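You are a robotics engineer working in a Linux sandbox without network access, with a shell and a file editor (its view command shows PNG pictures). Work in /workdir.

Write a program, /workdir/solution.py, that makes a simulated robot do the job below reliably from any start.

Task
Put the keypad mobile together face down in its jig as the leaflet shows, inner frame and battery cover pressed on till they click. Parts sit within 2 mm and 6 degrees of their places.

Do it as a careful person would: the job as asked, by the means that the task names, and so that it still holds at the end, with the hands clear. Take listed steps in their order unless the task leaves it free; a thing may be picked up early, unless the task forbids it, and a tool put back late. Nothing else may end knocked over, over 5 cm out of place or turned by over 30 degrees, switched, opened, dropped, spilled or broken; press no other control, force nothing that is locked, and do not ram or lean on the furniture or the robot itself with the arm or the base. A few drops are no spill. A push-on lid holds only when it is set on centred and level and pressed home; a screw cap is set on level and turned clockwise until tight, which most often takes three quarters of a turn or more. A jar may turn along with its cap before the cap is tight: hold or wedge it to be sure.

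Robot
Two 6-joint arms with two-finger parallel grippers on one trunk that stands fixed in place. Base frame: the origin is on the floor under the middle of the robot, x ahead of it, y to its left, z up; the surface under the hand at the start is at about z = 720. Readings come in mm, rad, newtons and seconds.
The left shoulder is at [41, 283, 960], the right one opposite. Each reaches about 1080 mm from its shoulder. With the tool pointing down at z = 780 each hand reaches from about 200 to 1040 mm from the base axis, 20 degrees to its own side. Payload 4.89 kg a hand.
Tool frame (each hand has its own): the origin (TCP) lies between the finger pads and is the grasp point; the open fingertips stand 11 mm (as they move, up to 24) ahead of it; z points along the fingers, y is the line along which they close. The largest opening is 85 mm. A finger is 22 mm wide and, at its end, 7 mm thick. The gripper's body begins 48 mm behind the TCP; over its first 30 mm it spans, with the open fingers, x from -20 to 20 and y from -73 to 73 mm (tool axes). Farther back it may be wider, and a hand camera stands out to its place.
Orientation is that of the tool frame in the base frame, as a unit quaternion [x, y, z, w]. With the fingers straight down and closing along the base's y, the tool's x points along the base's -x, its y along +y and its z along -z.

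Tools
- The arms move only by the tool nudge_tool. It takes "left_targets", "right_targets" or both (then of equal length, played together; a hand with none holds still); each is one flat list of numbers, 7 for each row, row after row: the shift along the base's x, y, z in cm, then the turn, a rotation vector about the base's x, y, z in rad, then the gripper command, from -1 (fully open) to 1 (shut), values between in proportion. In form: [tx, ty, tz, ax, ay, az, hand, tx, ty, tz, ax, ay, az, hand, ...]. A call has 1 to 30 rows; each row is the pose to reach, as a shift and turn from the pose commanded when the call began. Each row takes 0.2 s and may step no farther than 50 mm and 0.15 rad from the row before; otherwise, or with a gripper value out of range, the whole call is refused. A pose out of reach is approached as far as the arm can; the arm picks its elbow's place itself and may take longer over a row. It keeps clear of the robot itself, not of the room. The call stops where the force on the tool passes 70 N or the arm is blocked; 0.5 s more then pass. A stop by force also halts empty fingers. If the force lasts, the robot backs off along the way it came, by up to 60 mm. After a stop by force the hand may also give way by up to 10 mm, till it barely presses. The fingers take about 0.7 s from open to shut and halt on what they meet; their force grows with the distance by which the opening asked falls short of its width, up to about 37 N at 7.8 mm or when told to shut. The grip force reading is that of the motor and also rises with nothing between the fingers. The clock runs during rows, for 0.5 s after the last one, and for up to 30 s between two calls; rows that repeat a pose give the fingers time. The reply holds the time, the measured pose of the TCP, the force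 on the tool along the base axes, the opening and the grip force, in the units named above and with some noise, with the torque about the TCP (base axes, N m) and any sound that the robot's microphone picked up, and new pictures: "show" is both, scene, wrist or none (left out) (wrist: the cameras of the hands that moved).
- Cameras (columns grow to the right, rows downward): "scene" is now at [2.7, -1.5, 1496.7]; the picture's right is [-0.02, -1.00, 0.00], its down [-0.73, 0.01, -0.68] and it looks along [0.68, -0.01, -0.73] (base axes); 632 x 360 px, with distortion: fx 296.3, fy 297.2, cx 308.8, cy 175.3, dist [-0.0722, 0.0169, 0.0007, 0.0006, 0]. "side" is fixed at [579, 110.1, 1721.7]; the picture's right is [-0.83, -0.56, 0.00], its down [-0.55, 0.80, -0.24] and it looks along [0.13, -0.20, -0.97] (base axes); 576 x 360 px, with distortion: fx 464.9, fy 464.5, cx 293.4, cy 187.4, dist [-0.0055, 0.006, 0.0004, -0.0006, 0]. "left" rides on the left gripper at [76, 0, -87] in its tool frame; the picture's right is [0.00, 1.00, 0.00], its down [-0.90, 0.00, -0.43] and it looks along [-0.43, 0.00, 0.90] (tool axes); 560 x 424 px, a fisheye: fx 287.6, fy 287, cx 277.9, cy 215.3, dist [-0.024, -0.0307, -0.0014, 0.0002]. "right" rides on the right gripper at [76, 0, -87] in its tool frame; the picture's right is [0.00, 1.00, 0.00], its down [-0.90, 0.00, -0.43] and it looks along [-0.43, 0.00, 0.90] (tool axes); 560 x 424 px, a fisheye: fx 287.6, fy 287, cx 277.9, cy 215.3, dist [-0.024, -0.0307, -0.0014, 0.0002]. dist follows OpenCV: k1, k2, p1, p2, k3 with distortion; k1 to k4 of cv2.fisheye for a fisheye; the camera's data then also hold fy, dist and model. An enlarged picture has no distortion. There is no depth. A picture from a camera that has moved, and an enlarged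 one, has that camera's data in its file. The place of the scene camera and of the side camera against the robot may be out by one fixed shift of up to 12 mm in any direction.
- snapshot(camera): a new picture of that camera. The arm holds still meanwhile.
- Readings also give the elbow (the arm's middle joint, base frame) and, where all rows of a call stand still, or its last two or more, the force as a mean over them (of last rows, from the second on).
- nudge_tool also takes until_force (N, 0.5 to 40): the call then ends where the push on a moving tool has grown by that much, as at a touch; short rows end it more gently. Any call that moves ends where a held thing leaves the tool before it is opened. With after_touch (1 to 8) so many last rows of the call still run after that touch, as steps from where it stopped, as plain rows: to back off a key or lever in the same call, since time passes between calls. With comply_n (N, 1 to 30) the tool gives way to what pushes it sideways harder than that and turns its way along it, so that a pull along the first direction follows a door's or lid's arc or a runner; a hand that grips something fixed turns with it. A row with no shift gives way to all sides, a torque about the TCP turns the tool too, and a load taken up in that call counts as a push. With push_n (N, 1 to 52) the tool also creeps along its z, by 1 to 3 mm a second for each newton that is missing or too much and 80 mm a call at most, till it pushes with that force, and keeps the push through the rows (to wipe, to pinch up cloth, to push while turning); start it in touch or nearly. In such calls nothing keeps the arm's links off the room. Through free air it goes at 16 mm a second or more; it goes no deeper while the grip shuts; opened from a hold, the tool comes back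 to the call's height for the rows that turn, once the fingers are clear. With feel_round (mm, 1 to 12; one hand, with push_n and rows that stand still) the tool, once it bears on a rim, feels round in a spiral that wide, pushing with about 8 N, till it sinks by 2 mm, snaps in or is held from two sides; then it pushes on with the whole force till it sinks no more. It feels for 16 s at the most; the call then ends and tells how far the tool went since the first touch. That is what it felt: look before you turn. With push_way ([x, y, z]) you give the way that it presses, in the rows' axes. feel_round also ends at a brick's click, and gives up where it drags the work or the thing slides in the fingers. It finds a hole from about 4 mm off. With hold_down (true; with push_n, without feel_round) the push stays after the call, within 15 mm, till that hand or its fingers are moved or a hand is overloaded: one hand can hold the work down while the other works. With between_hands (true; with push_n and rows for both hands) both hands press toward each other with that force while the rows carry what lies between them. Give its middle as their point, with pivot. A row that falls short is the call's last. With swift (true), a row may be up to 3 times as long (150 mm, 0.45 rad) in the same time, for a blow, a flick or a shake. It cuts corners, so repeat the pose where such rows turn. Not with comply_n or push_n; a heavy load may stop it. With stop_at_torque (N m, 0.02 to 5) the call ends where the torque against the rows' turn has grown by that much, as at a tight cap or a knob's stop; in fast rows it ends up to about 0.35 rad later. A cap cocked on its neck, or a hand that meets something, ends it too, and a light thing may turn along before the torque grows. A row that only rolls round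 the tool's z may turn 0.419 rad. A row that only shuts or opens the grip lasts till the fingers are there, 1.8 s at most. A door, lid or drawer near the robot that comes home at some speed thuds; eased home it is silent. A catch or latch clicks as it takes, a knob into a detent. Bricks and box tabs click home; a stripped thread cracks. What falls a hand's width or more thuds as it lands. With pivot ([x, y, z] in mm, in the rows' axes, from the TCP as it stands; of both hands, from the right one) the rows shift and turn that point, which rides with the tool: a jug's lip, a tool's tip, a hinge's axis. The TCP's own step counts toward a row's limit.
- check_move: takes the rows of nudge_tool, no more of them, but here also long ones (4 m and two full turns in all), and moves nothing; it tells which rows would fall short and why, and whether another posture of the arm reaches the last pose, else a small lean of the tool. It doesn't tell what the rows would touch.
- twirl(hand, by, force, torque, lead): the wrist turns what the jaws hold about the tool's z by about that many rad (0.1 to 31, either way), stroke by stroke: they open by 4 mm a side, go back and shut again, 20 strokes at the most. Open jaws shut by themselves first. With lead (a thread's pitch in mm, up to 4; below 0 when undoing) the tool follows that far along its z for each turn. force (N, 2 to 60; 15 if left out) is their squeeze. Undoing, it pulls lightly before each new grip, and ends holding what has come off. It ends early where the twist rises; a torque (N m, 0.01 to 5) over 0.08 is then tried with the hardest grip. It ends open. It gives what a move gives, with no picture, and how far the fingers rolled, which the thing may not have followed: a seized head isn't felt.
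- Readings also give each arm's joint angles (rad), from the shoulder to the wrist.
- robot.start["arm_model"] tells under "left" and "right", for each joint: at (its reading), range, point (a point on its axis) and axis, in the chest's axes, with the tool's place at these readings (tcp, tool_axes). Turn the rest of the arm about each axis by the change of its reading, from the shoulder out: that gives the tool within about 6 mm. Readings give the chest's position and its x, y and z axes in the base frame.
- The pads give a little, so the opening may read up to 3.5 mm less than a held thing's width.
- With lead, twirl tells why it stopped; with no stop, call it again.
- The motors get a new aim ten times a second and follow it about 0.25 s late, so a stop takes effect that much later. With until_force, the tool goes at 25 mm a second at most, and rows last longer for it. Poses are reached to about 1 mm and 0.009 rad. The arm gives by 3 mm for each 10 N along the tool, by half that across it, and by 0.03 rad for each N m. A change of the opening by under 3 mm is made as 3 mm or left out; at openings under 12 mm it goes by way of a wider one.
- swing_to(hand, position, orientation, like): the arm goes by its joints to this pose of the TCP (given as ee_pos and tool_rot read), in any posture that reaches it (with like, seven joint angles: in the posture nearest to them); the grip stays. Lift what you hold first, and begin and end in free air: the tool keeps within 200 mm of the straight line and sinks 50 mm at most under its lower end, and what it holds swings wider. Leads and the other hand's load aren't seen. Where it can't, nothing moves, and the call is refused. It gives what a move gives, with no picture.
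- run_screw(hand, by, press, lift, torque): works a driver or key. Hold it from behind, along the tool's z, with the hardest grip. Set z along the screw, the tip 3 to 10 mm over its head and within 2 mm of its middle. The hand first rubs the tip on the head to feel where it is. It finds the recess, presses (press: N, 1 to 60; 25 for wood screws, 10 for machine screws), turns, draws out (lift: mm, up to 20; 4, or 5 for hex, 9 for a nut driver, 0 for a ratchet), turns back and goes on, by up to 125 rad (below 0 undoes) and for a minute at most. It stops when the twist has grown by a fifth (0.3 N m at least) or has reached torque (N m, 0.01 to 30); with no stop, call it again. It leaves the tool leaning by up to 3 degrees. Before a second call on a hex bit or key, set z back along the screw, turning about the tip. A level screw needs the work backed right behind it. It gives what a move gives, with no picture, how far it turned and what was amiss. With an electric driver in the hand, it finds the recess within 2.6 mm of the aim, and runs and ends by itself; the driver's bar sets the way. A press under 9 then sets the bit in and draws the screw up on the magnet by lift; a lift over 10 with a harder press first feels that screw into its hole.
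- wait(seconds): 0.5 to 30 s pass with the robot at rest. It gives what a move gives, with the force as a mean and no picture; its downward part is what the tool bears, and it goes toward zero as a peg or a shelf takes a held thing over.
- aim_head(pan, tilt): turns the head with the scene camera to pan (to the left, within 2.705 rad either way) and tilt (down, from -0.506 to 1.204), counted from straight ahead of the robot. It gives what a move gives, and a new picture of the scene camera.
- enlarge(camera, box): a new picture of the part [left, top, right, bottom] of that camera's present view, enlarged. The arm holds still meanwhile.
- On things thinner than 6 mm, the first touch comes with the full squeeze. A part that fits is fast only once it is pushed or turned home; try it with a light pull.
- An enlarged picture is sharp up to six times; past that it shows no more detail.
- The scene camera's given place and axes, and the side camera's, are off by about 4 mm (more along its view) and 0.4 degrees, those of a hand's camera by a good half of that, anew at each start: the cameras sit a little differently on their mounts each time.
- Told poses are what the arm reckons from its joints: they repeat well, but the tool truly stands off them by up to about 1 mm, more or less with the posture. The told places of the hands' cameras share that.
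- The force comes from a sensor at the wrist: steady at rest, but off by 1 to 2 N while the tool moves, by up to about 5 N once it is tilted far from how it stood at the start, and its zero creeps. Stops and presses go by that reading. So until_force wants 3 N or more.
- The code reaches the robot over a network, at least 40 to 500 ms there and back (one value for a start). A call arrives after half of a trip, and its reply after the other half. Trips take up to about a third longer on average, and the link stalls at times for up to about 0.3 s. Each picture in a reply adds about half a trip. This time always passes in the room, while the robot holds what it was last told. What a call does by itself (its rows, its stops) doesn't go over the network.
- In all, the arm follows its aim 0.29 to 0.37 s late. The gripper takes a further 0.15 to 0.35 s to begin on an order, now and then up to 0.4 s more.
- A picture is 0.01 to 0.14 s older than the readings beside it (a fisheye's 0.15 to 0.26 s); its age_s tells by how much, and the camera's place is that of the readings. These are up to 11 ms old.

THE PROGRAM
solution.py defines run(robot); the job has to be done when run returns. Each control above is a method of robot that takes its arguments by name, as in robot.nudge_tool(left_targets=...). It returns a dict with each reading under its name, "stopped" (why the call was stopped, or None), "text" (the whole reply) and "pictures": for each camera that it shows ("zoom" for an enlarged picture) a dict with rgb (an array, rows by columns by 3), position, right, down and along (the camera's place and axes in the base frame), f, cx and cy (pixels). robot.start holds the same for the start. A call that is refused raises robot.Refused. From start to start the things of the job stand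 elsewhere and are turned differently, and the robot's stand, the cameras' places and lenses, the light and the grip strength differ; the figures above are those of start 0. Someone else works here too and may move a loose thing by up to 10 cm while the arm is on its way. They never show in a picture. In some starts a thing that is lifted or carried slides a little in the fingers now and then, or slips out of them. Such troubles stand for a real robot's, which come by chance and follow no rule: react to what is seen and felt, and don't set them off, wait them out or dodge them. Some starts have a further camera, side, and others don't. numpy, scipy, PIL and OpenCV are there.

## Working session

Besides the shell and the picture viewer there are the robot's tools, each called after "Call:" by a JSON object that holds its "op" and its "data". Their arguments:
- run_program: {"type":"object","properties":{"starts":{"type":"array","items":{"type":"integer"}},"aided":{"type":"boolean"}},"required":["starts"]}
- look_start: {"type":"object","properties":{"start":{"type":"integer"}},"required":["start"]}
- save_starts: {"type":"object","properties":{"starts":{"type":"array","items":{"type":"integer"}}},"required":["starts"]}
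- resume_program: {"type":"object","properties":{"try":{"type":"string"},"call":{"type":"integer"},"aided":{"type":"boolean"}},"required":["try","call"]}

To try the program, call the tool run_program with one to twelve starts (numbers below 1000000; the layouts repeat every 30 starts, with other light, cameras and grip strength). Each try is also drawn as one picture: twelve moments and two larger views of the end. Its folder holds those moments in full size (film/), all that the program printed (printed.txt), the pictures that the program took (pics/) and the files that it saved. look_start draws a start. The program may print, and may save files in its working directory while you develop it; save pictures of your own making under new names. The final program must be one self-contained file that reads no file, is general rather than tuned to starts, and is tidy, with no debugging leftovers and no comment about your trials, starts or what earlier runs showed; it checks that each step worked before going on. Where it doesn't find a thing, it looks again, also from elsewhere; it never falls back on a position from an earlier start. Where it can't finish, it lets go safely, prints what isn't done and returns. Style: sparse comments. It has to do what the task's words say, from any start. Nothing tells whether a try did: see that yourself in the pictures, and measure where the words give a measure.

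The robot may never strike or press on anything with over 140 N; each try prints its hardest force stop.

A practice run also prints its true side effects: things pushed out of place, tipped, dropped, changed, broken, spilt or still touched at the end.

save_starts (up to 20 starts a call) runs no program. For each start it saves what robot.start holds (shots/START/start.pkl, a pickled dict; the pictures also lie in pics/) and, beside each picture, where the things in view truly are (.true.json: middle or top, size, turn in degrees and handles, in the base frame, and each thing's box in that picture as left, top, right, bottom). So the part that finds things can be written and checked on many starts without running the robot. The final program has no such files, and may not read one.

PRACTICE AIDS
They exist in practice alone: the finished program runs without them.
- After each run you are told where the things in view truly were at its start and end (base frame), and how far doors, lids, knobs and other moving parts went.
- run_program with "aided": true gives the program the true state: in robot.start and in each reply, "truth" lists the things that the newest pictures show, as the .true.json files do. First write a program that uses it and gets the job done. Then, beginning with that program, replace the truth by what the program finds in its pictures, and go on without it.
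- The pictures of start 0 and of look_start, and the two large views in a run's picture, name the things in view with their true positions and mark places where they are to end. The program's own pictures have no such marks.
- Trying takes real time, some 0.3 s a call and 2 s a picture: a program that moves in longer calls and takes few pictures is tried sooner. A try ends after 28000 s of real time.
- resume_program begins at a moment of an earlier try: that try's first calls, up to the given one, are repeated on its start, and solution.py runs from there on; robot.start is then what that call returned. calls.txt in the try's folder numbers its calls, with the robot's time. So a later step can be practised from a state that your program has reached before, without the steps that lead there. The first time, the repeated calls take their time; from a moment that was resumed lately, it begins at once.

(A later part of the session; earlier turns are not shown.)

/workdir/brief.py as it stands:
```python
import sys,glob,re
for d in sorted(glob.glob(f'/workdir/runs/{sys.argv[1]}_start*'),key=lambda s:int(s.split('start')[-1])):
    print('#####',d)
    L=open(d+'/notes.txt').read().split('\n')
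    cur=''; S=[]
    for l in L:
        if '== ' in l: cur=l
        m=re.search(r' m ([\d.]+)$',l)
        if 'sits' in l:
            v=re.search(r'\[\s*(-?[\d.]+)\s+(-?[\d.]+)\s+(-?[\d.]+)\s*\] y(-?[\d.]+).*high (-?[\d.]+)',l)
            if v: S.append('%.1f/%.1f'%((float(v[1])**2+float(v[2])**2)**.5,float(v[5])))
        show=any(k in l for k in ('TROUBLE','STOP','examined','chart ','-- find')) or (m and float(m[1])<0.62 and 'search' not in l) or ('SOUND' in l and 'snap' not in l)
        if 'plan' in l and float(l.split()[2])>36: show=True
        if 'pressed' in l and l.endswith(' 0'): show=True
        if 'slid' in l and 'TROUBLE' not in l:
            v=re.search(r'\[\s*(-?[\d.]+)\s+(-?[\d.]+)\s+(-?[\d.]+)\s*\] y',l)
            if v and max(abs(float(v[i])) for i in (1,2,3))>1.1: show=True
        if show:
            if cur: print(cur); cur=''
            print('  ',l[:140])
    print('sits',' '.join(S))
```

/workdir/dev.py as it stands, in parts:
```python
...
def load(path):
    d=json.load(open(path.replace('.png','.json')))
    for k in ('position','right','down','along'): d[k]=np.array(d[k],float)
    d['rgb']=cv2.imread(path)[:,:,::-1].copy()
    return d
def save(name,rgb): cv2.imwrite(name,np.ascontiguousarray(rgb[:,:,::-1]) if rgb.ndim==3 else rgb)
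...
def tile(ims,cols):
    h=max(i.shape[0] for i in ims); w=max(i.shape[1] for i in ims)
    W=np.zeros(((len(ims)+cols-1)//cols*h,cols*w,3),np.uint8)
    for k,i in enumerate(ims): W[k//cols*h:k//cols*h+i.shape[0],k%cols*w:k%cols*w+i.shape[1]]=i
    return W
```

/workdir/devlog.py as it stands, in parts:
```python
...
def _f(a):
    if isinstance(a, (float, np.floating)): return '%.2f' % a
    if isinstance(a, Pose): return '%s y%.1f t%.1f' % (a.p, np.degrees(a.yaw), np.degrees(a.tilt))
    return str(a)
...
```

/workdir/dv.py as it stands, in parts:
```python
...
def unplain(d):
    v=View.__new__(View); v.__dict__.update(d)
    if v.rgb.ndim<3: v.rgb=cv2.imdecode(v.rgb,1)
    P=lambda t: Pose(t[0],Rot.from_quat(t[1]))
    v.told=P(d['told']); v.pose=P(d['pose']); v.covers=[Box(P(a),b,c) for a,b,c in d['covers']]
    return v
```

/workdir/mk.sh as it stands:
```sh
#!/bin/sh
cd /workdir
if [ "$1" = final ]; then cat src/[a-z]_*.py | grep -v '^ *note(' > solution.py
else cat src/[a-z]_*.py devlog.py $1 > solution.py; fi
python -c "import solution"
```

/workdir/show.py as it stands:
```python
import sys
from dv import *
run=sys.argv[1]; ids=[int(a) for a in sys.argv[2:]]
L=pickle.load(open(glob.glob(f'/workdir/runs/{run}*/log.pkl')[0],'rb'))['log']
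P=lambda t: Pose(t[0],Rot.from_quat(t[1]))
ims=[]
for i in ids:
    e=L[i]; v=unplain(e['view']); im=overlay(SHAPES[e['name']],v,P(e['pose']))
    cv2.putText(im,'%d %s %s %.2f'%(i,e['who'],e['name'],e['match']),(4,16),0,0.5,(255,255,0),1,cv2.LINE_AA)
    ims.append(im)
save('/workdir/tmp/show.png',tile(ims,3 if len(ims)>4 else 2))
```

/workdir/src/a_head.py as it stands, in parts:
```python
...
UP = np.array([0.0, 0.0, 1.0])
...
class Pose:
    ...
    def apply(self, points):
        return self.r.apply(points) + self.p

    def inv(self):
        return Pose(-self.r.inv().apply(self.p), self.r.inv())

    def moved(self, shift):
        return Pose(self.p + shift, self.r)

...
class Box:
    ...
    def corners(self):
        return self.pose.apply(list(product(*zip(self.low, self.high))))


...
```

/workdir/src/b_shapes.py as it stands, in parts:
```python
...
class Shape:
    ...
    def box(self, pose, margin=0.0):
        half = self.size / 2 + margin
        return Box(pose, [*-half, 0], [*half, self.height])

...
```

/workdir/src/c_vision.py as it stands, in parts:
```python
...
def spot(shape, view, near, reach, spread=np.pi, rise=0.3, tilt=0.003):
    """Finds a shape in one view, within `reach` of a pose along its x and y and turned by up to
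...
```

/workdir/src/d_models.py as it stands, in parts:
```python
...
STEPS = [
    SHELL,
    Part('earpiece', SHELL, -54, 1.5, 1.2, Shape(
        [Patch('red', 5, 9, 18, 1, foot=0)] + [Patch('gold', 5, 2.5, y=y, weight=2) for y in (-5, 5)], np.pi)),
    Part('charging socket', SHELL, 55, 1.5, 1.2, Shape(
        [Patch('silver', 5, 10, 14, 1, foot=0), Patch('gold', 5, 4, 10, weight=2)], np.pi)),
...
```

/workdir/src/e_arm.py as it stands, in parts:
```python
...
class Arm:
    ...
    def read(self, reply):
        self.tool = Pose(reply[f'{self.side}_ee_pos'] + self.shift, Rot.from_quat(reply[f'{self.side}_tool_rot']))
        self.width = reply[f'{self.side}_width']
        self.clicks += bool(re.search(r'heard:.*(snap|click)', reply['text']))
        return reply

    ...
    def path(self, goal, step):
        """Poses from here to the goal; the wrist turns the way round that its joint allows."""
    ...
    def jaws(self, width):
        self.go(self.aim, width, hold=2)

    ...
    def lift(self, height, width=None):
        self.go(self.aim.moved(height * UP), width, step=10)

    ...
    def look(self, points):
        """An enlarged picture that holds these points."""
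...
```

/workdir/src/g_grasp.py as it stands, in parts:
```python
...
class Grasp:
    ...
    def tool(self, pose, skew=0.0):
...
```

View /workdir/tmp/show.png

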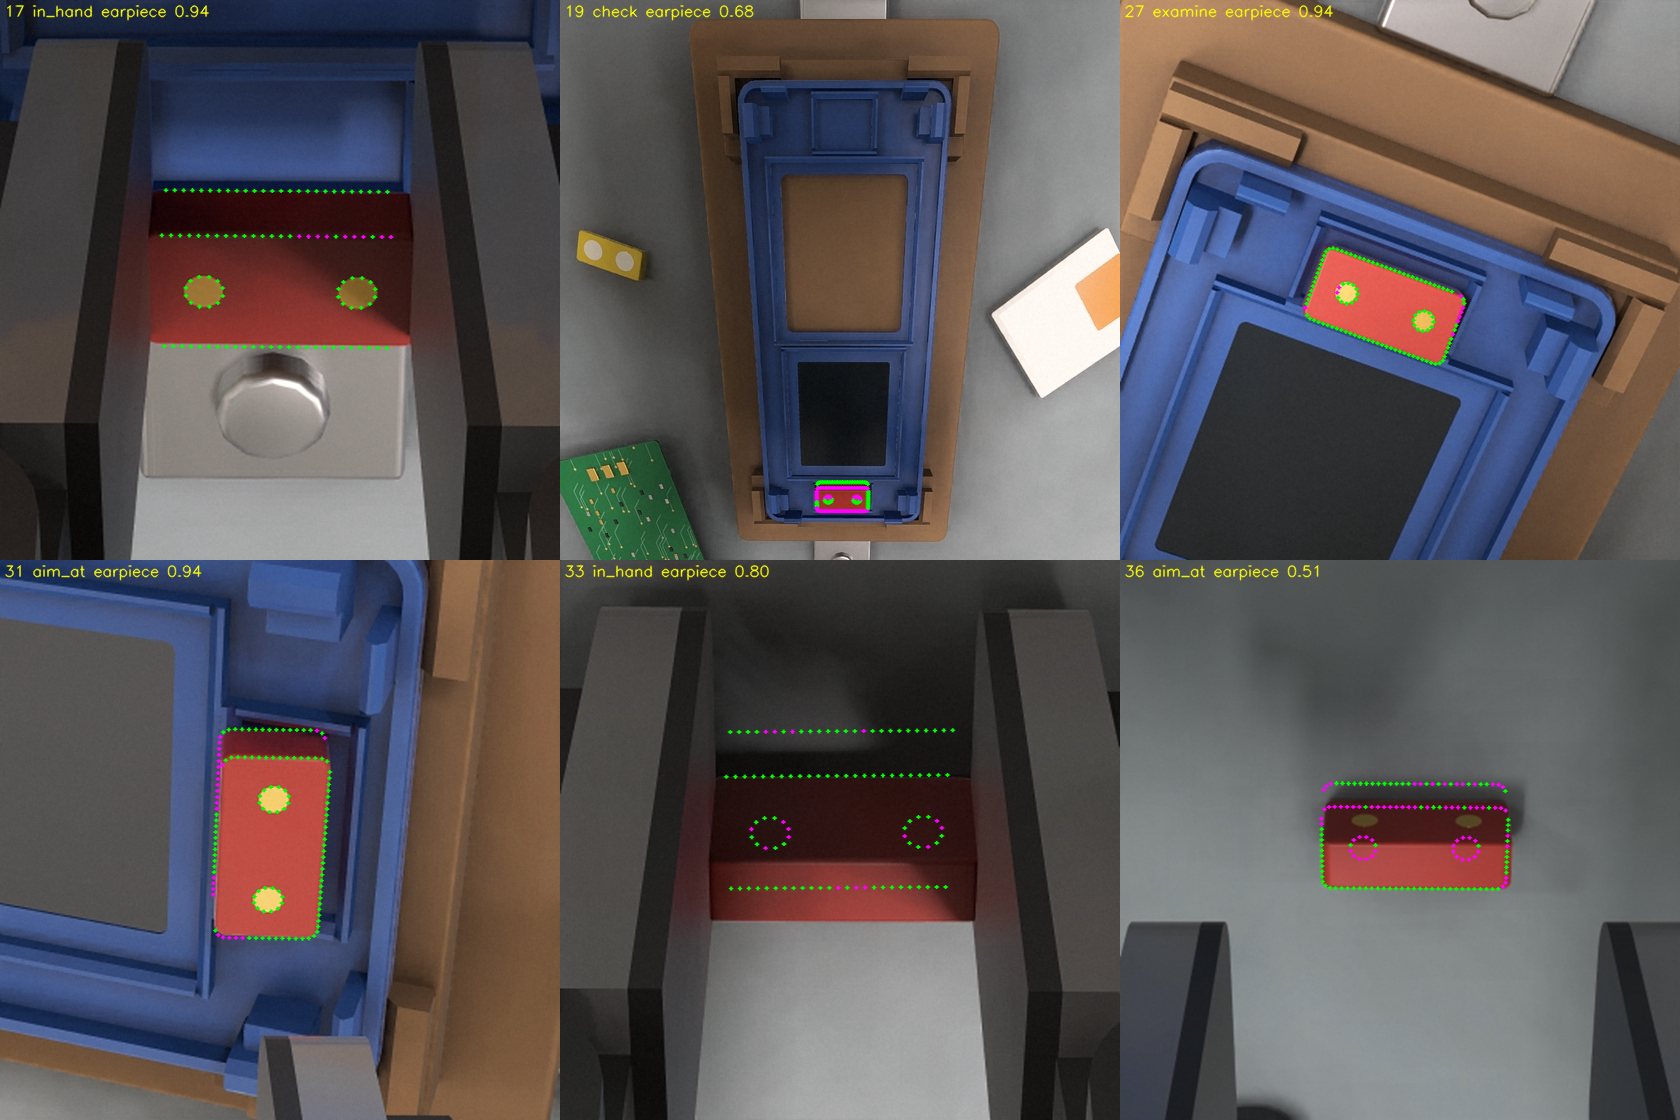

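```bash
cd /workdir && sed -n '1,2p;/== front/,/\[116\] TR/p' runs/024_start3/notes.txt | cut -c1-130 | grep  'calib\|sight\|guide\|sits\|proud'; python show.py 024_start3 16 18; echo; grep -h 'guide' runs/024_start[1256]/notes.txt | awk '{print}' | cut -c1-70 | head -0; for s in 1 2 3 4 5 6; do grep -h 'proud' runs/024_start$s/notes.txt | sed 's/.*proud //' | awk '{printf "%s %s; ", substr($1,1,4), $NF}'; echo; done
```

```text
[26] calibrated [839.58 -29.94 721.73] y-90.0 t0.2 [0.19 1.83 0.08] 0.95
[39] calibrated [840.   -30.03 718.88] y-90.0 t0.2 [-2.65 -0.05 -0.36] 0.94
[65]   spot#10 sight jig [839.88 -29.57 720.41] y-90.0 t0.0 d [0.09 0.41 0.41] m 0.90
[69] proud front shell [ 0.3  -0.07  0.84]
[78]   spot#12 sight jig [839.8  -29.63 720.51] y-90.0 t0.0 d [0.01 0.36 0.51] m 0.96
[78] sits front shell [-0.2  -0.19  0.5 ] y0.1 t0.1 high 0.28 m 0.92
[94]   spot#16 sight jig [839.91 -29.98 720.38] y-90.0 t0.0 d [0.12 0.01 0.38] m 1.00
[94]   guide [-0.31 -0.28  0.25] y0.1 t0.0 0.86
[100] proud earpiece [ 0.11 -0.19  1.82]
[109]   spot#18 sight jig [839.72 -30.09 720.54] y-90.0 t0.0 d [-0.06 -0.11  0.54] m 1.00
[109]   guide [-0.37 -0.24  0.28] y0.1 t0.0 0.93
[109] sits earpiece [1.11 0.18 2.39] y0.3 t0.0 high 2.40 m 0.68
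[112]   spot#20 sight jig [839.47 -30.16 720.3 ] y-90.0 t0.0 d [-0.31 -0.18  0.3 ] m 1.00
[112]   guide [-0.3  -0.18  0.16] y0.0 t0.0 0.93
[112] sits earpiece [0.85 0.01 2.38] y-0.0 t0.0 high 2.40 m 0.72
[116]   spot#22 sight jig [839.97 -30.02 720.28] y-90.0 t0.0 d [ 0.19 -0.04  0.28] m 1.00
[116]   guide [-0.08 -0.1   0.22] y-0.0 t0.1 0.76
[116] sits earpiece [-0.51 -0.02  2.4 ] y0.3 t0.0 high 2.40 m 0.74

fron 1.04]; earp 0.51]; char 1.43]; 
fron 0.55]; earp 1.01]; char 1.49]; disp 2.41]; keyp 0.72]; 
fron 0.84]; earp 1.82]; earp 5.45]; 
fron 0.79]; earp 0.79]; char 1.54]; disp 1.21]; keyp 0.78]; 
fron 1.01]; earp 1.81]; char 0.89]; disp 1.85]; keyp 1.58]; main 0.26]; inne 1.74]; came 1.59]; came 1.76]; 
fron 0.49]; earp 1.32]; char 1.27]; disp 2.18]; keyp 0.88]; main 0.76]; inne 4.93]; came 0.59]; vibr 1.54]; torc 1.56]; ring 1.54]; batt 0.45]; batt 1.83]; 
```

View /workdir/tmp/show.png

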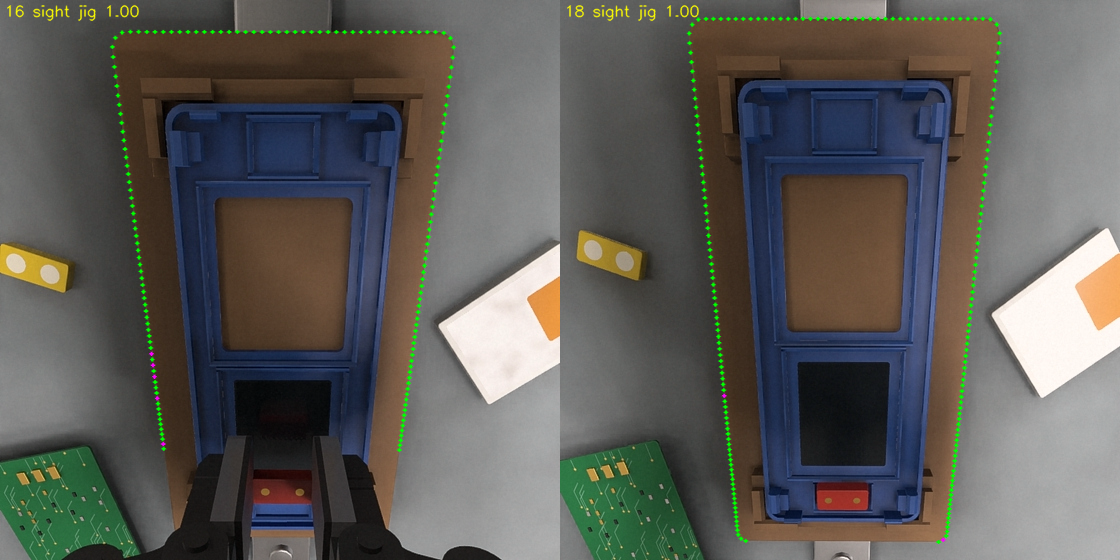

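```bash
cd /workdir && sed -n '96,110p' runs/024_start3/calls.txt | cut -c1-230; cat > ex8.py <<'E'

RESUME=('024_start3',78)
def experiment(job):
    part=STEPS[1]; bench=job.bench; arm=job.arms[1]
    arm.read(arm.robot.start); arm.aim=arm.tool; arm.command=1.0
    seat=bench.seat(part)
    def pic(tag):
        v=arm.look(part.shape.box(seat,9).corners())
        p,m=spot(part.shape,v,seat.moved(1.5*UP),4,0.2,0.5,0.1)
        print(tag,_f(seat.inv()@p),'%.2f'%m,arm.tool.p,arm.width)
    pic('touch')
    arm.jaws(23); pic('open')
    arm.lift(14); pic('up')
E
./mk.sh ex8.py
```

```text
96 190.5 s enlarge
97 191.8 s nudge_tool
98 192.9 s nudge_tool
99 194.0 s nudge_tool
100 197.1 s nudge_tool
101 198.8 s nudge_tool
102 200.1 s nudge_tool
103 201.9 s nudge_tool
104 203.0 s nudge_tool
105 205.4 s nudge_tool
106 206.5 s nudge_tool
107 207.7 s nudge_tool
108 209.4 s nudge_tool
109 209.5 s enlarge
110 211.1 s nudge_tool
```

Call:
{"op": "resume_program", "data": {"try": "024_start3", "call": 100}}

```text
start 3: the program ran to its end; ended at 201 s after 5 calls; force stops 0; side effects: none; picture: runs/025_start3/film.png
truly, at the start (base frame, mm): blue front shell middle [774.0, 81.0, 725.0], turned -110.0 degrees; red earpiece middle [906.0, -92.0, 722.0], turned 13.0 degrees; silver charging socket middle [960.0, 182.0, 722.0], turned -84.0 degrees; white display middle [763.0, -35.0, 722.0], turned -142.0 degrees; grey keypad middle [769.0, 225.0, 723.0], turned 103.0 degrees; green main board middle [916.0, 70.0, 730.0], turned -77.0 degrees; yellow torch lamp middle [915.0, -53.0, 723.0], turned -108.0 degrees; black phone camera middle [726.0, -177.0, 723.0], turned -7.0 degrees; gold vibration motor middle [752.0, -126.0, 723.0], turned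 -28.0 degrees; orange ringer middle [811.0, -226.0, 723.0], turned -158.0 degrees; keypad mobile battery middle [977.0, -260.0, 723.0], turned 45.0 degrees; grey inner frame middle [626.0, -107.0, 725.0], turned 4.0 degrees; blue battery cover middle [648.0, 29.0, 724.0], turned 65.0 degrees; return label middle [873.0, 305.0, 795.0], turned -90.0 degrees; brown mailer right inner wall middle [722.0, 367.0, 721.0], turned to 0.0 degrees (shut 90.0, open 0.0); brown mailer right wall top middle [722.0, 399.0, 721.0], turned to 0.0 degrees (shut 90.0, open 0.0)
truly, at the end (base frame, mm): blue front shell middle [840.0, -30.0, 741.0], turned -90.0 degrees; red earpiece middle [840.0, 23.0, 742.0], turned 90.0 degrees; silver charging socket middle [960.0, 182.0, 722.0], turned -84.0 degrees; white display middle [763.0, -35.0, 722.0], turned -142.0 degrees; grey keypad middle [769.0, 225.0, 723.0], turned 103.0 degrees; green main board middle [916.0, 70.0, 730.0], turned -77.0 degrees; yellow torch lamp middle [915.0, -53.0, 723.0], turned -108.0 degrees; black phone camera middle [726.0, -177.0, 723.0], turned -7.0 degrees; gold vibration motor middle [752.0, -126.0, 723.0], turned -28.0 degrees; orange ringer middle [811.0, -226.0, 723.0], turned -158.0 degrees; keypad mobile battery middle [977.0, -260.0, 723.0], turned 45.0 degrees; grey inner frame middle [626.0, -107.0, 725.0], turned 4.0 degrees; blue battery cover middle [648.0, 29.0, 724.0], turned 65.0 degrees; return label middle [873.0, 305.0, 795.0], turned -90.0 degrees; label feeder middle [916.0, 305.0, 757.0], turned -90.0 degrees; keypad mobile leaflet middle [1146.0, -68.0, 853.0], turned -88.0 degrees
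truly, parts that move: brown mailer right inner wall turns from 90 (shut) to 0 (open) degrees: 0 at the start, 0 to 0 on the way, 0 at the end; brown mailer right wall top turns from 90 (shut) to 0 (open) degrees: 0 at the start, 0 to 0 on the way, 0 at the end; brown mailer front wall turns from 90 (shut) to 0 (open) degrees: 0 at the start, 0 to 0 on the way, 0 at the end; brown mailer right front ear turns from 90 (shut) to 0 (open) degrees: -0 at the start, -0 to -0 on the way, -0 at the end; brown mailer left front ear turns from 90 (shut) to 0 (open) degrees: -0 at the start, -0 to -0 on the way, -0 at the end
touch [-0.72 -0.15  1.6 ] y-0.7 t1.6 1.00 [839.81  16.06 766.14] 18.0
open [-0.09 -0.24  1.63] y0.2 t9.7 0.98 [839.81  15.96 766.24] 22.9
up [-0.67 -0.09  1.83] y-0.3 t2.0 0.80 [839.81  16.06 779.54] 22.9
real 7s cpu 1s
```

```bash
cd /workdir && cat > tmp/v3.py <<'E'
import sys; sys.path.insert(0,'/workdir')
from dv import *
np.set_printoptions(precision=2,suppress=True)
P=lambda t: Pose(t[0],Rot.from_quat(t[1]))
L=pickle.load(open('runs/025_start3/log.pkl','rb'))['log']
M=pickle.load(open('runs/024_start3/log.pkl','rb'))['log']
for i in (27,28,29,30,31): print(i,P(M[i]['pose']).p,P(M[i]['pose']).r.apply(UP))
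ims=[unplain(e['view']).rgb for e in L]+[unplain(M[i]['view']).rgb for i in (28,29,30)]
ims=[np.clip(255*(im/255.)**0.7,0,255).astype(np.uint8) for im in ims]
save('tmp/show.png',tile(ims,3))
E
python tmp/v3.py
```

```text
27 [840.44  20.79 735.96] [-0.03  0.33  0.94]
28 [840.58  25.47 734.23] [-0.01  0.22  0.97]
29 [839.45  22.8  740.25] [0.   0.3  0.95]
30 [839.89  22.89 740.18] [0.   0.3  0.95]
31 [839.66  22.81 740.22] [0.   0.3  0.95]
```

View /workdir/tmp/show.png

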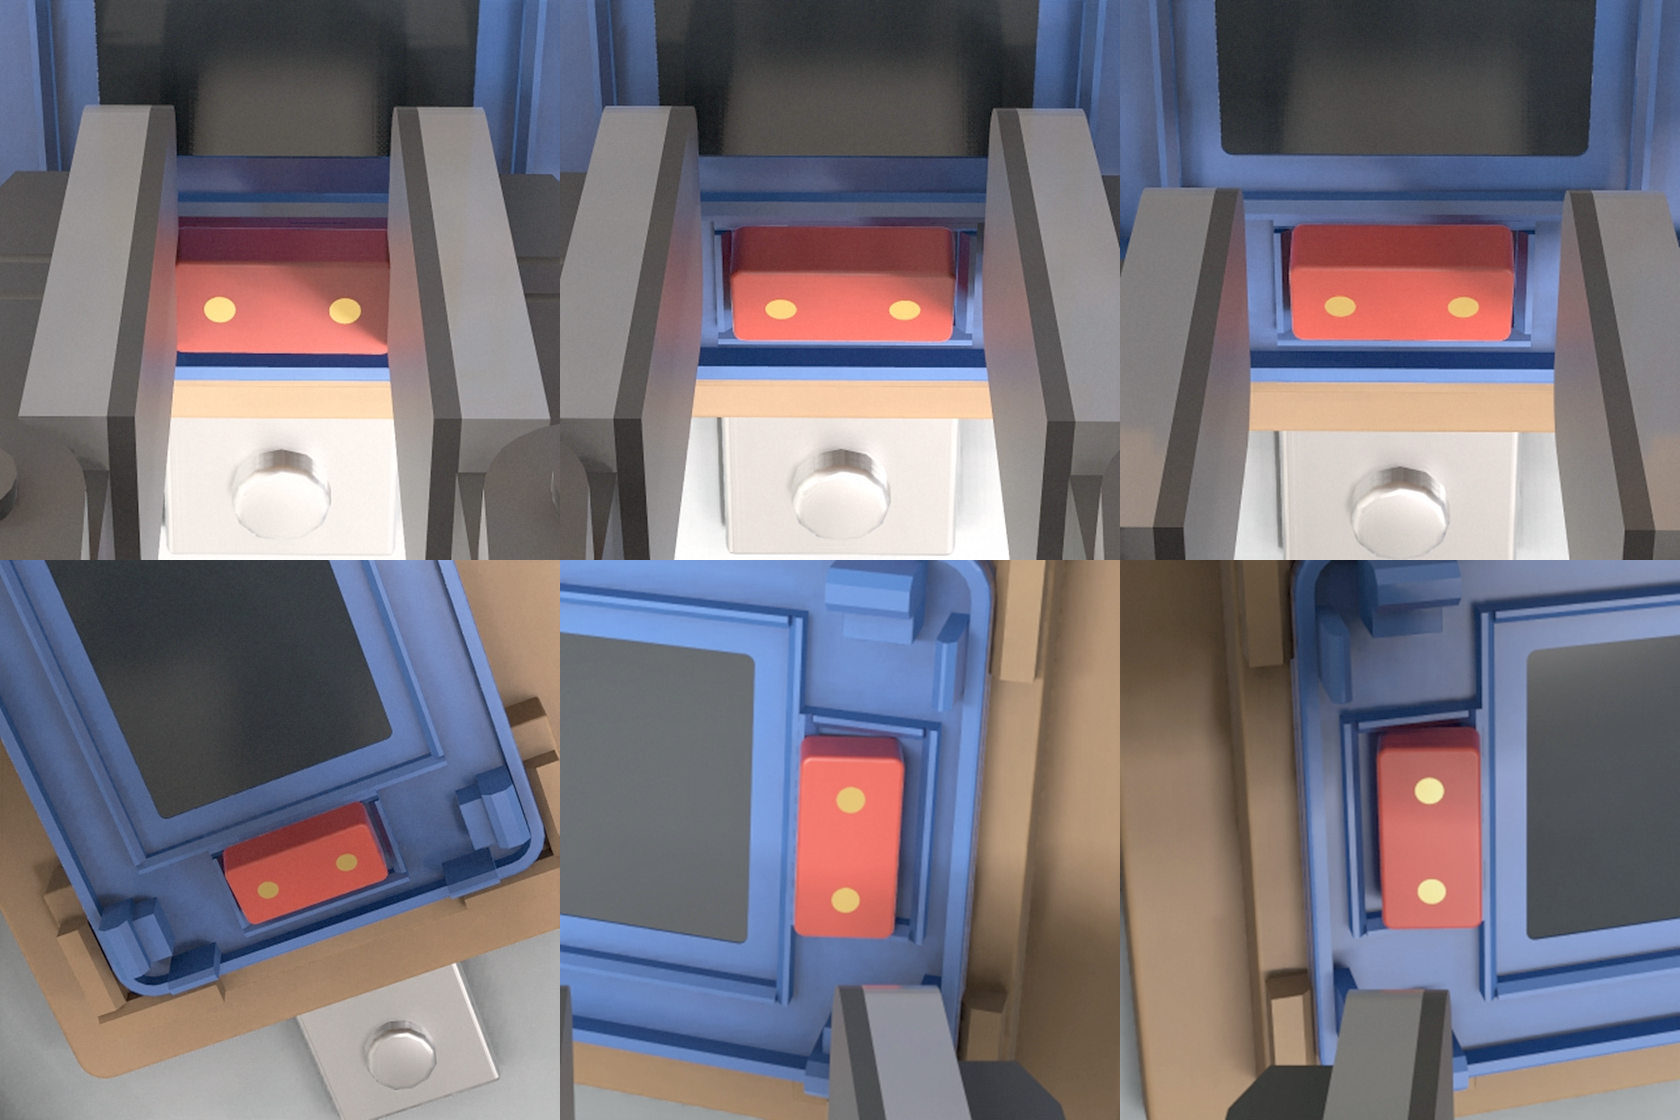

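```bash
cd /workdir && python brief.py 024 2>&1 | cut -c1-125 | sed -n '/start5/,$p'; sed -n '/== display/,/\[164\] ex/p' runs/024_start2/notes.txt | cut -c1-120; sed -n '146,151p' runs/024_start2/calls.txt
```

```text
##### /workdir/runs/024_start5
   [39] chart 201s missing [] jig [839.93 -79.8  720.  ] y-90.1 t0.0
[276] == camera
   [312] TROUBLE the camera does not sit in its place
   [312] -- find camera
   [323] examined camera [840.04 -40.47 749.33] y-88.5 t8.9 0.95 0.89
   [374] TROUBLE the camera does not sit in its place
   [374] -- find camera
   [385] examined camera [840.33 -40.65 749.48] y-91.4 t8.5 0.89 0.89
   [394] TROUBLE the fingers missed the camera
   [410]   STOP stopped in row 5 (left hand): the held thing left the tool; the commanded pose is now the measured one
   [410] TROUBLE the left arm was stopped (stopped in row 5 (left hand): the held thing left the tool; the commanded pose is 
   [413] -- find camera
   [421]   spot#87 examine camera [726.08 -95.13 720.31] y-17.5 t1.8 d [ 3.81 -2.62  0.27] m 0.28
   [425]   spot#88 examine camera [727.61 -90.66 719.43] y-18.0 t3.3 d [ 5.34  1.84 -0.61] m 0.27
   [425] examined camera [726.15 -95.06 720.25] y-17.4 t3.3 0.27 0.99
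   [440] chart 27s missing ['camera'] jig [839.93 -79.8  720.  ] y-90.1 t0.0
   [446]   spot#92 examine camera [943.75 -62.57 720.59] y22.6 t0.8 d [ 0.02 -0.01  0.3 ] m 0.25
   [450]   spot#93 examine camera [943.24 -62.08 721.91] y20.6 t9.4 d [-0.49  0.48  1.62] m 0.36
   [450] examined camera [943.24 -62.19 722.22] y20.4 t11.8 0.30 0.99
   [465] chart 23s missing ['camera'] jig [839.93 -79.8  720.  ] y-90.1 t0.0
   [479] chart 23s missing ['camera'] jig [839.93 -79.8  720.  ] y-90.1 t0.0
   [479] TROUBLE the camera is not to be seen
   [479] -- find camera
   [493] chart 21s missing [] jig [839.93 -79.8  720.  ] y-90.1 t0.0
   [493] plan 101.87 left True q 0 lean -2.00 shift 0.00 skew 0.00
   [498]   STOP stopped in row 2 (left hand): the force on the tool passed its limit at 80 N (the readings are from after the
   [498] TROUBLE the left arm was stopped (stopped in row 2 (left hand): the force on the tool passed its limit at 80 N (the 
   [498] plan 112.87 left True q 0 lean -2.00 shift 0.00 skew 0.00
   [501]   STOP stopped in row 2 (left hand): the force on the tool passed its limit at 79 N (the readings are from after the
   [501] TROUBLE the left arm was stopped (stopped in row 2 (left hand): the force on the tool passed its limit at 79 N (the 
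   [501] plan 120.50 left True q 0 lean 0.00 shift 0.00 skew 0.00
   [503]   spot#96 aim_at camera [860.07 273.28 720.  ] y0.3 t0.0 d [ 0.02 -0.23  0.  ] m 0.53
   [503] TROUBLE the camera is not where it was
   [503] -- find camera
   [510]   spot#98 examine camera [858.27 245.45 722.62] y-0.3 t0.4 d [3.53 5.84 2.71] m 0.51
   [514]   spot#99 examine camera [858.38 231.58 721.01] y-0.0 t1.3 d [ 3.64 -8.02  1.1 ] m 0.56
   [514] examined camera [858.2  245.65 723.24] y0.1 t1.4 0.53 0.89
   [514] plan 139.40 left False q 0 lean -2.00 shift 0.00 skew 0.00
   [517]   STOP stopped in row 3 (left hand): the force on the tool passed its limit at 70 N (the readings are from after the
   [517] TROUBLE the left arm was stopped (stopped in row 3 (left hand): the force on the tool passed its limit at 70 N (the 
   [517] plan 151.40 left False q 0 lean -2.00 shift 0.00 skew 0.00
   [519]   spot#100 aim_at camera [857.89 245.77 723.24] y0.6 t1.4 d [-0.3   0.12 -0.  ] m 0.60
   [520]   STOP stopped in row 2 (left hand): the force on the tool passed its limit at 100 N (the readings are from after th
   [520] TROUBLE the left arm was stopped (stopped in row 2 (left hand): the force on the tool passed its limit at 100 N (the
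   [520] plan 158.80 left False q 1 lean -4.00 shift 0.00 skew 0.00
   [524]   spot#101 aim_at camera [864.01 235.25 723.44] y-0.4 t1.4 d [  6.12 -10.52   0.2 ] m 0.55
   [525]   STOP stopped in row 1 (left hand): the held thing left the tool; the commanded pose is now the measured one
sits 0.5/0.4 0.3/0.3 0.2/0.3 0.3/0.9 0.6/0.9 0.6/-0.0 0.3/1.2 0.6/1.8 0.6/1.8 0.4/1.8 0.6/1.9 0.7/1.9 0.5/1.9
##### /workdir/runs/024_start6
   [39] chart 200s missing [] jig [740.46  70.19 720.  ] y-90.0 t0.0
[132] == display
   [143]   STOP stopped in row 2 (left hand): the held thing left the tool; the commanded pose is now the measured one
   [143] TROUBLE the left arm was stopped (stopped in row 2 (left hand): the held thing left the tool; the commanded pose is 
   [146] -- find display
   [157] examined display [762.16 221.01 720.68] y102.4 t0.3 0.81 1.00
   [169]   spot#34 in_hand display [762.16 221.3  720.14] y102.1 t0.2 d [ 0.1  -0.04  0.  ] m 0.58
[258] == inner frame
   [262]   spot#51 aim_at inner frame [ 647.83 -156.28  720.15] y92.0 t0.0 d [-4.17  3.72  0.15] m 0.60
   [267]   spot#52 aim_at inner frame [ 647.95 -156.75  720.01] y91.9 t0.0 d [ 0.12 -0.48  0.01] m 0.46
   [267] TROUBLE the inner frame is not where it was
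   [267] -- find inner frame
   [279] examined inner frame [642.37 -77.72 720.54] y-88.1 t0.4 0.96 1.00
[424] == battery
   [438]   STOP stopped in row 8 (left hand): the held thing left the tool; the commanded pose is now the measured one
   [438] TROUBLE the left arm was stopped (stopped in row 8 (left hand): the held thing left the tool; the commanded pose is 
   [441] -- find battery
   [453] examined battery [748.09 -55.78 723.53] y-54.8 t5.1 0.63 1.00
   [466]   STOP stopped in row 6 (right hand): the held thing left the tool; the commanded pose is now the measured one
   [466] TROUBLE the right arm was stopped (stopped in row 6 (right hand): the held thing left the tool; the commanded pose i
   [469] -- find battery
   [480] examined battery [682.26   8.48 725.42] y-80.7 t13.2 0.67 1.00
   [509]   spot#102 sight jig [740.17  70.46 720.1 ] y-89.9 t0.0 d [-0.29  0.28  0.1 ] m 0.57
sits 0.3/0.3 0.6/-0.1 0.4/0.1 0.5/0.8 0.4/-0.5 0.0/0.4 0.5/1.4 0.1/-0.3 0.5/0.1 0.3/0.1 0.1/0.2 0.4/-0.1 0.3/1.6
[138] == display
[138] plan 3.76 left True q 2 lean 0.00 shift -4.00 skew 0.00
[142]   spot#26 aim_at display [817.9  121.53 720.53] y126.2 t0.0 d [ 0.21 -0.01  0.53] m 1.00
[146] gripped 36.00 h 0.64 floor 720.04
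[147]   spot#27 in_hand display [817.81 120.91 720.05] y126.5 t0.4 d [ 0.35 -0.51  0.01] m 0.87
[150]   STOP stopped in row 11 (left hand): the held thing left the tool; the commanded pose is now the measured one
[150] TROUBLE the left arm was stopped (stopped in row 11 (left hand): the held thing left the tool; the commanded pose 
[153] -- find display
[157]   spot#28 search display [839.66 128.18 721.78] y-179.2 t1.1 d [-14.78  -5.14   1.78] m 0.88
[157]   spot#29 search display [839.59 128.01 724.56] y-179.9 t3.0 d [-50.83   7.65  -3.24] m 0.92
[157]   spot#30 search display [842.07 128.07 730.54] y180.0 t1.2 d [-48.35   7.71  -8.96] m 0.63
[160]   spot#31 examine display [839.71 128.39 726.46] y-179.9 t14.9 d [0.12 0.38 1.9 ] m 0.96
[164]   spot#32 examine display [839.87 127.79 726.54] y-179.7 t14.6 d [ 0.28 -0.23  1.98] m 0.99
[164] examined display [839.88 128.08 725.75] y-179.9 t15.7 0.97 0.88
146 306.9 s nudge_tool
147 307.2 s enlarge
148 308.8 s nudge_tool
149 309.9 s nudge_tool
150 312.7 s nudge_tool
151 314.3 s nudge_tool
```

```bash
cd /workdir && sed -n '/== camera/,/is not to be/p' runs/024_start5/notes.txt | cut -c1-130 | grep -v 'sight\|guide\|charted' | head -50
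```

```text
[276] == camera
[276] plan 1.75 right True q 0 lean 0.00 shift 0.00 skew 0.00
[280]   spot#51 aim_at camera [ 844.43 -223.19  720.06] y10.8 t0.0 d [0.43 0.81 0.06] m 0.92
[284] gripped 12.00 h 1.09 floor 719.88
[285]   spot#52 in_hand camera [ 844.81 -222.37  719.88] y10.7 t0.0 d [0.14 0.2  0.  ] m 0.75
[292]   spot#54 in_hand camera [839.81 -39.05 756.66] y89.9 t0.1 d [-0.01  0.04 -0.02] m 0.68
[292] slid [ 0.04  0.01 -0.02] y0.1 t0.1
[296] proud camera [-0.03 -0.45  1.59]
[305]   spot#56 check camera [840.04 -40.27 750.1 ] y-92.2 t0.0 d [ 0.15 -0.6  -0.01] m 0.70
[305] sits camera [0.6  0.15 1.77] y-2.2 t0.0 high 1.79 m 0.70
[308]   spot#58 check camera [839.86 -40.11 749.6 ] y-88.5 t0.0 d [ 0.2  -0.54 -0.01] m 0.82
[308] sits camera [0.54 0.2  1.77] y1.4 t0.0 high 1.79 m 0.82
[312]   spot#60 check camera [840.05 -39.92 749.79] y-89.5 t0.0 d [ 0.12 -0.4   0.02] m 0.64
[312] sits camera [0.4  0.12 1.81] y0.5 t0.0 high 1.79 m 0.64
[312] TROUBLE the camera does not sit in its place
[312] -- find camera
[316]   spot#61 search camera [844.14 -39.39 719.98] y36.0 t0.1 d [ 4.36  0.21 -0.02] m 0.52
[316]   spot#62 search camera [842.72 -39.48 728.05] y-60.5 t1.2 d [ 2.79 40.31  0.25] m 0.57
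[316]   spot#63 search camera [839.21 -39.93 750.03] y-60.6 t0.6 d [-0.72 39.86  0.33] m 0.69
[319]   spot#64 examine camera [839.83 -39.99 750.91] y-89.4 t10.9 d [ 0.62 -0.06  0.88] m 0.98
[323]   spot#65 examine camera [839.78 -40.25 749.31] y-87.3 t5.7 d [ 0.57 -0.31 -0.72] m 0.96
[323] examined camera [840.04 -40.47 749.33] y-88.5 t8.9 0.95 0.89
[323] plan 30.00 right False q 2 lean 0.00 shift 0.00 skew 0.00
[327]   spot#66 aim_at camera [839.81 -40.79 749.43] y-90.0 t8.9 d [-0.23 -0.32  0.1 ] m 0.91
[332] gripped 12.40 h 0.53 floor 749.36
[339] plan 1.75 right True q 1 lean 0.00 shift 0.00 skew 0.00
[343]   spot#67 aim_at camera [730.78 -79.53 720.08] y-90.5 t0.0 d [0.85 0.26 0.08] m 0.94
[347] gripped 12.00 h 1.01 floor 719.74
[348]   spot#68 in_hand camera [730.64 -78.88 719.75] y-90.3 t0.0 d [0.21 0.19 0.  ] m 0.84
[355]   spot#70 in_hand camera [840.21 -39.06 756.93] y0.4 t0.4 d [-0.01  0.08 -0.02] m 0.73
[355] slid [-0.01  0.08 -0.02] y0.0 t0.1
[358] proud camera [ 0.66 -0.23  1.76]
[367]   spot#72 check camera [840.12 -40.39 750.1 ] y-89.7 t0.0 d [ 0.11 -0.59 -0.01] m 0.84
[367] sits camera [0.59 0.11 1.89] y0.1 t0.1 high 1.90 m 0.84
[370]   spot#74 check camera [840.28 -40.35 749.76] y-89.3 t0.0 d [ 0.26 -0.63 -0.01] m 0.80
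[370] sits camera [0.63 0.26 1.89] y0.4 t0.0 high 1.90 m 0.80
[374]   spot#76 check camera [840.69 -40.12 749.86] y-89.2 t0.0 d [ 0.31 -0.33  0.03] m 0.66
[374] sits camera [0.33 0.31 1.93] y0.7 t0.0 high 1.90 m 0.66
[374] TROUBLE the camera does not sit in its place
[374] -- find camera
[378]   spot#77 search camera [845.86 -39.67 720.1 ] y0.4 t0.0 d [5.99 0.05 0.1 ] m 0.57
[378]   spot#78 search camera [843.18 -40.17 728.01] y-52.4 t0.6 d [ 3.25 39.62  0.21] m 0.55
[378]   spot#79 search camera [840.23 -40.67 750.04] y-88.3 t0.7 d [ 0.3  39.12  0.34] m 0.59
[381]   spot#80 examine camera [840.34 -40.26 750.97] y-89.6 t10.8 d [0.11 0.41 0.93] m 0.96
[385]   spot#81 examine camera [840.33 -40.08 748.9 ] y-89.6 t4.7 d [ 0.09  0.59 -1.14] m 0.97
[385] examined camera [840.33 -40.65 749.48] y-91.4 t8.5 0.89 0.89
[385] plan 30.00 right False q 2 lean 0.00 shift 0.00 skew 0.00
[389]   spot#82 aim_at camera [840.07 -40.66 749.54] y-89.6 t8.5 d [-0.26 -0.01  0.07] m 0.94
[393] gripped 0.00 h 2.68 floor 749.06
[394] TROUBLE the fingers missed the camera
```

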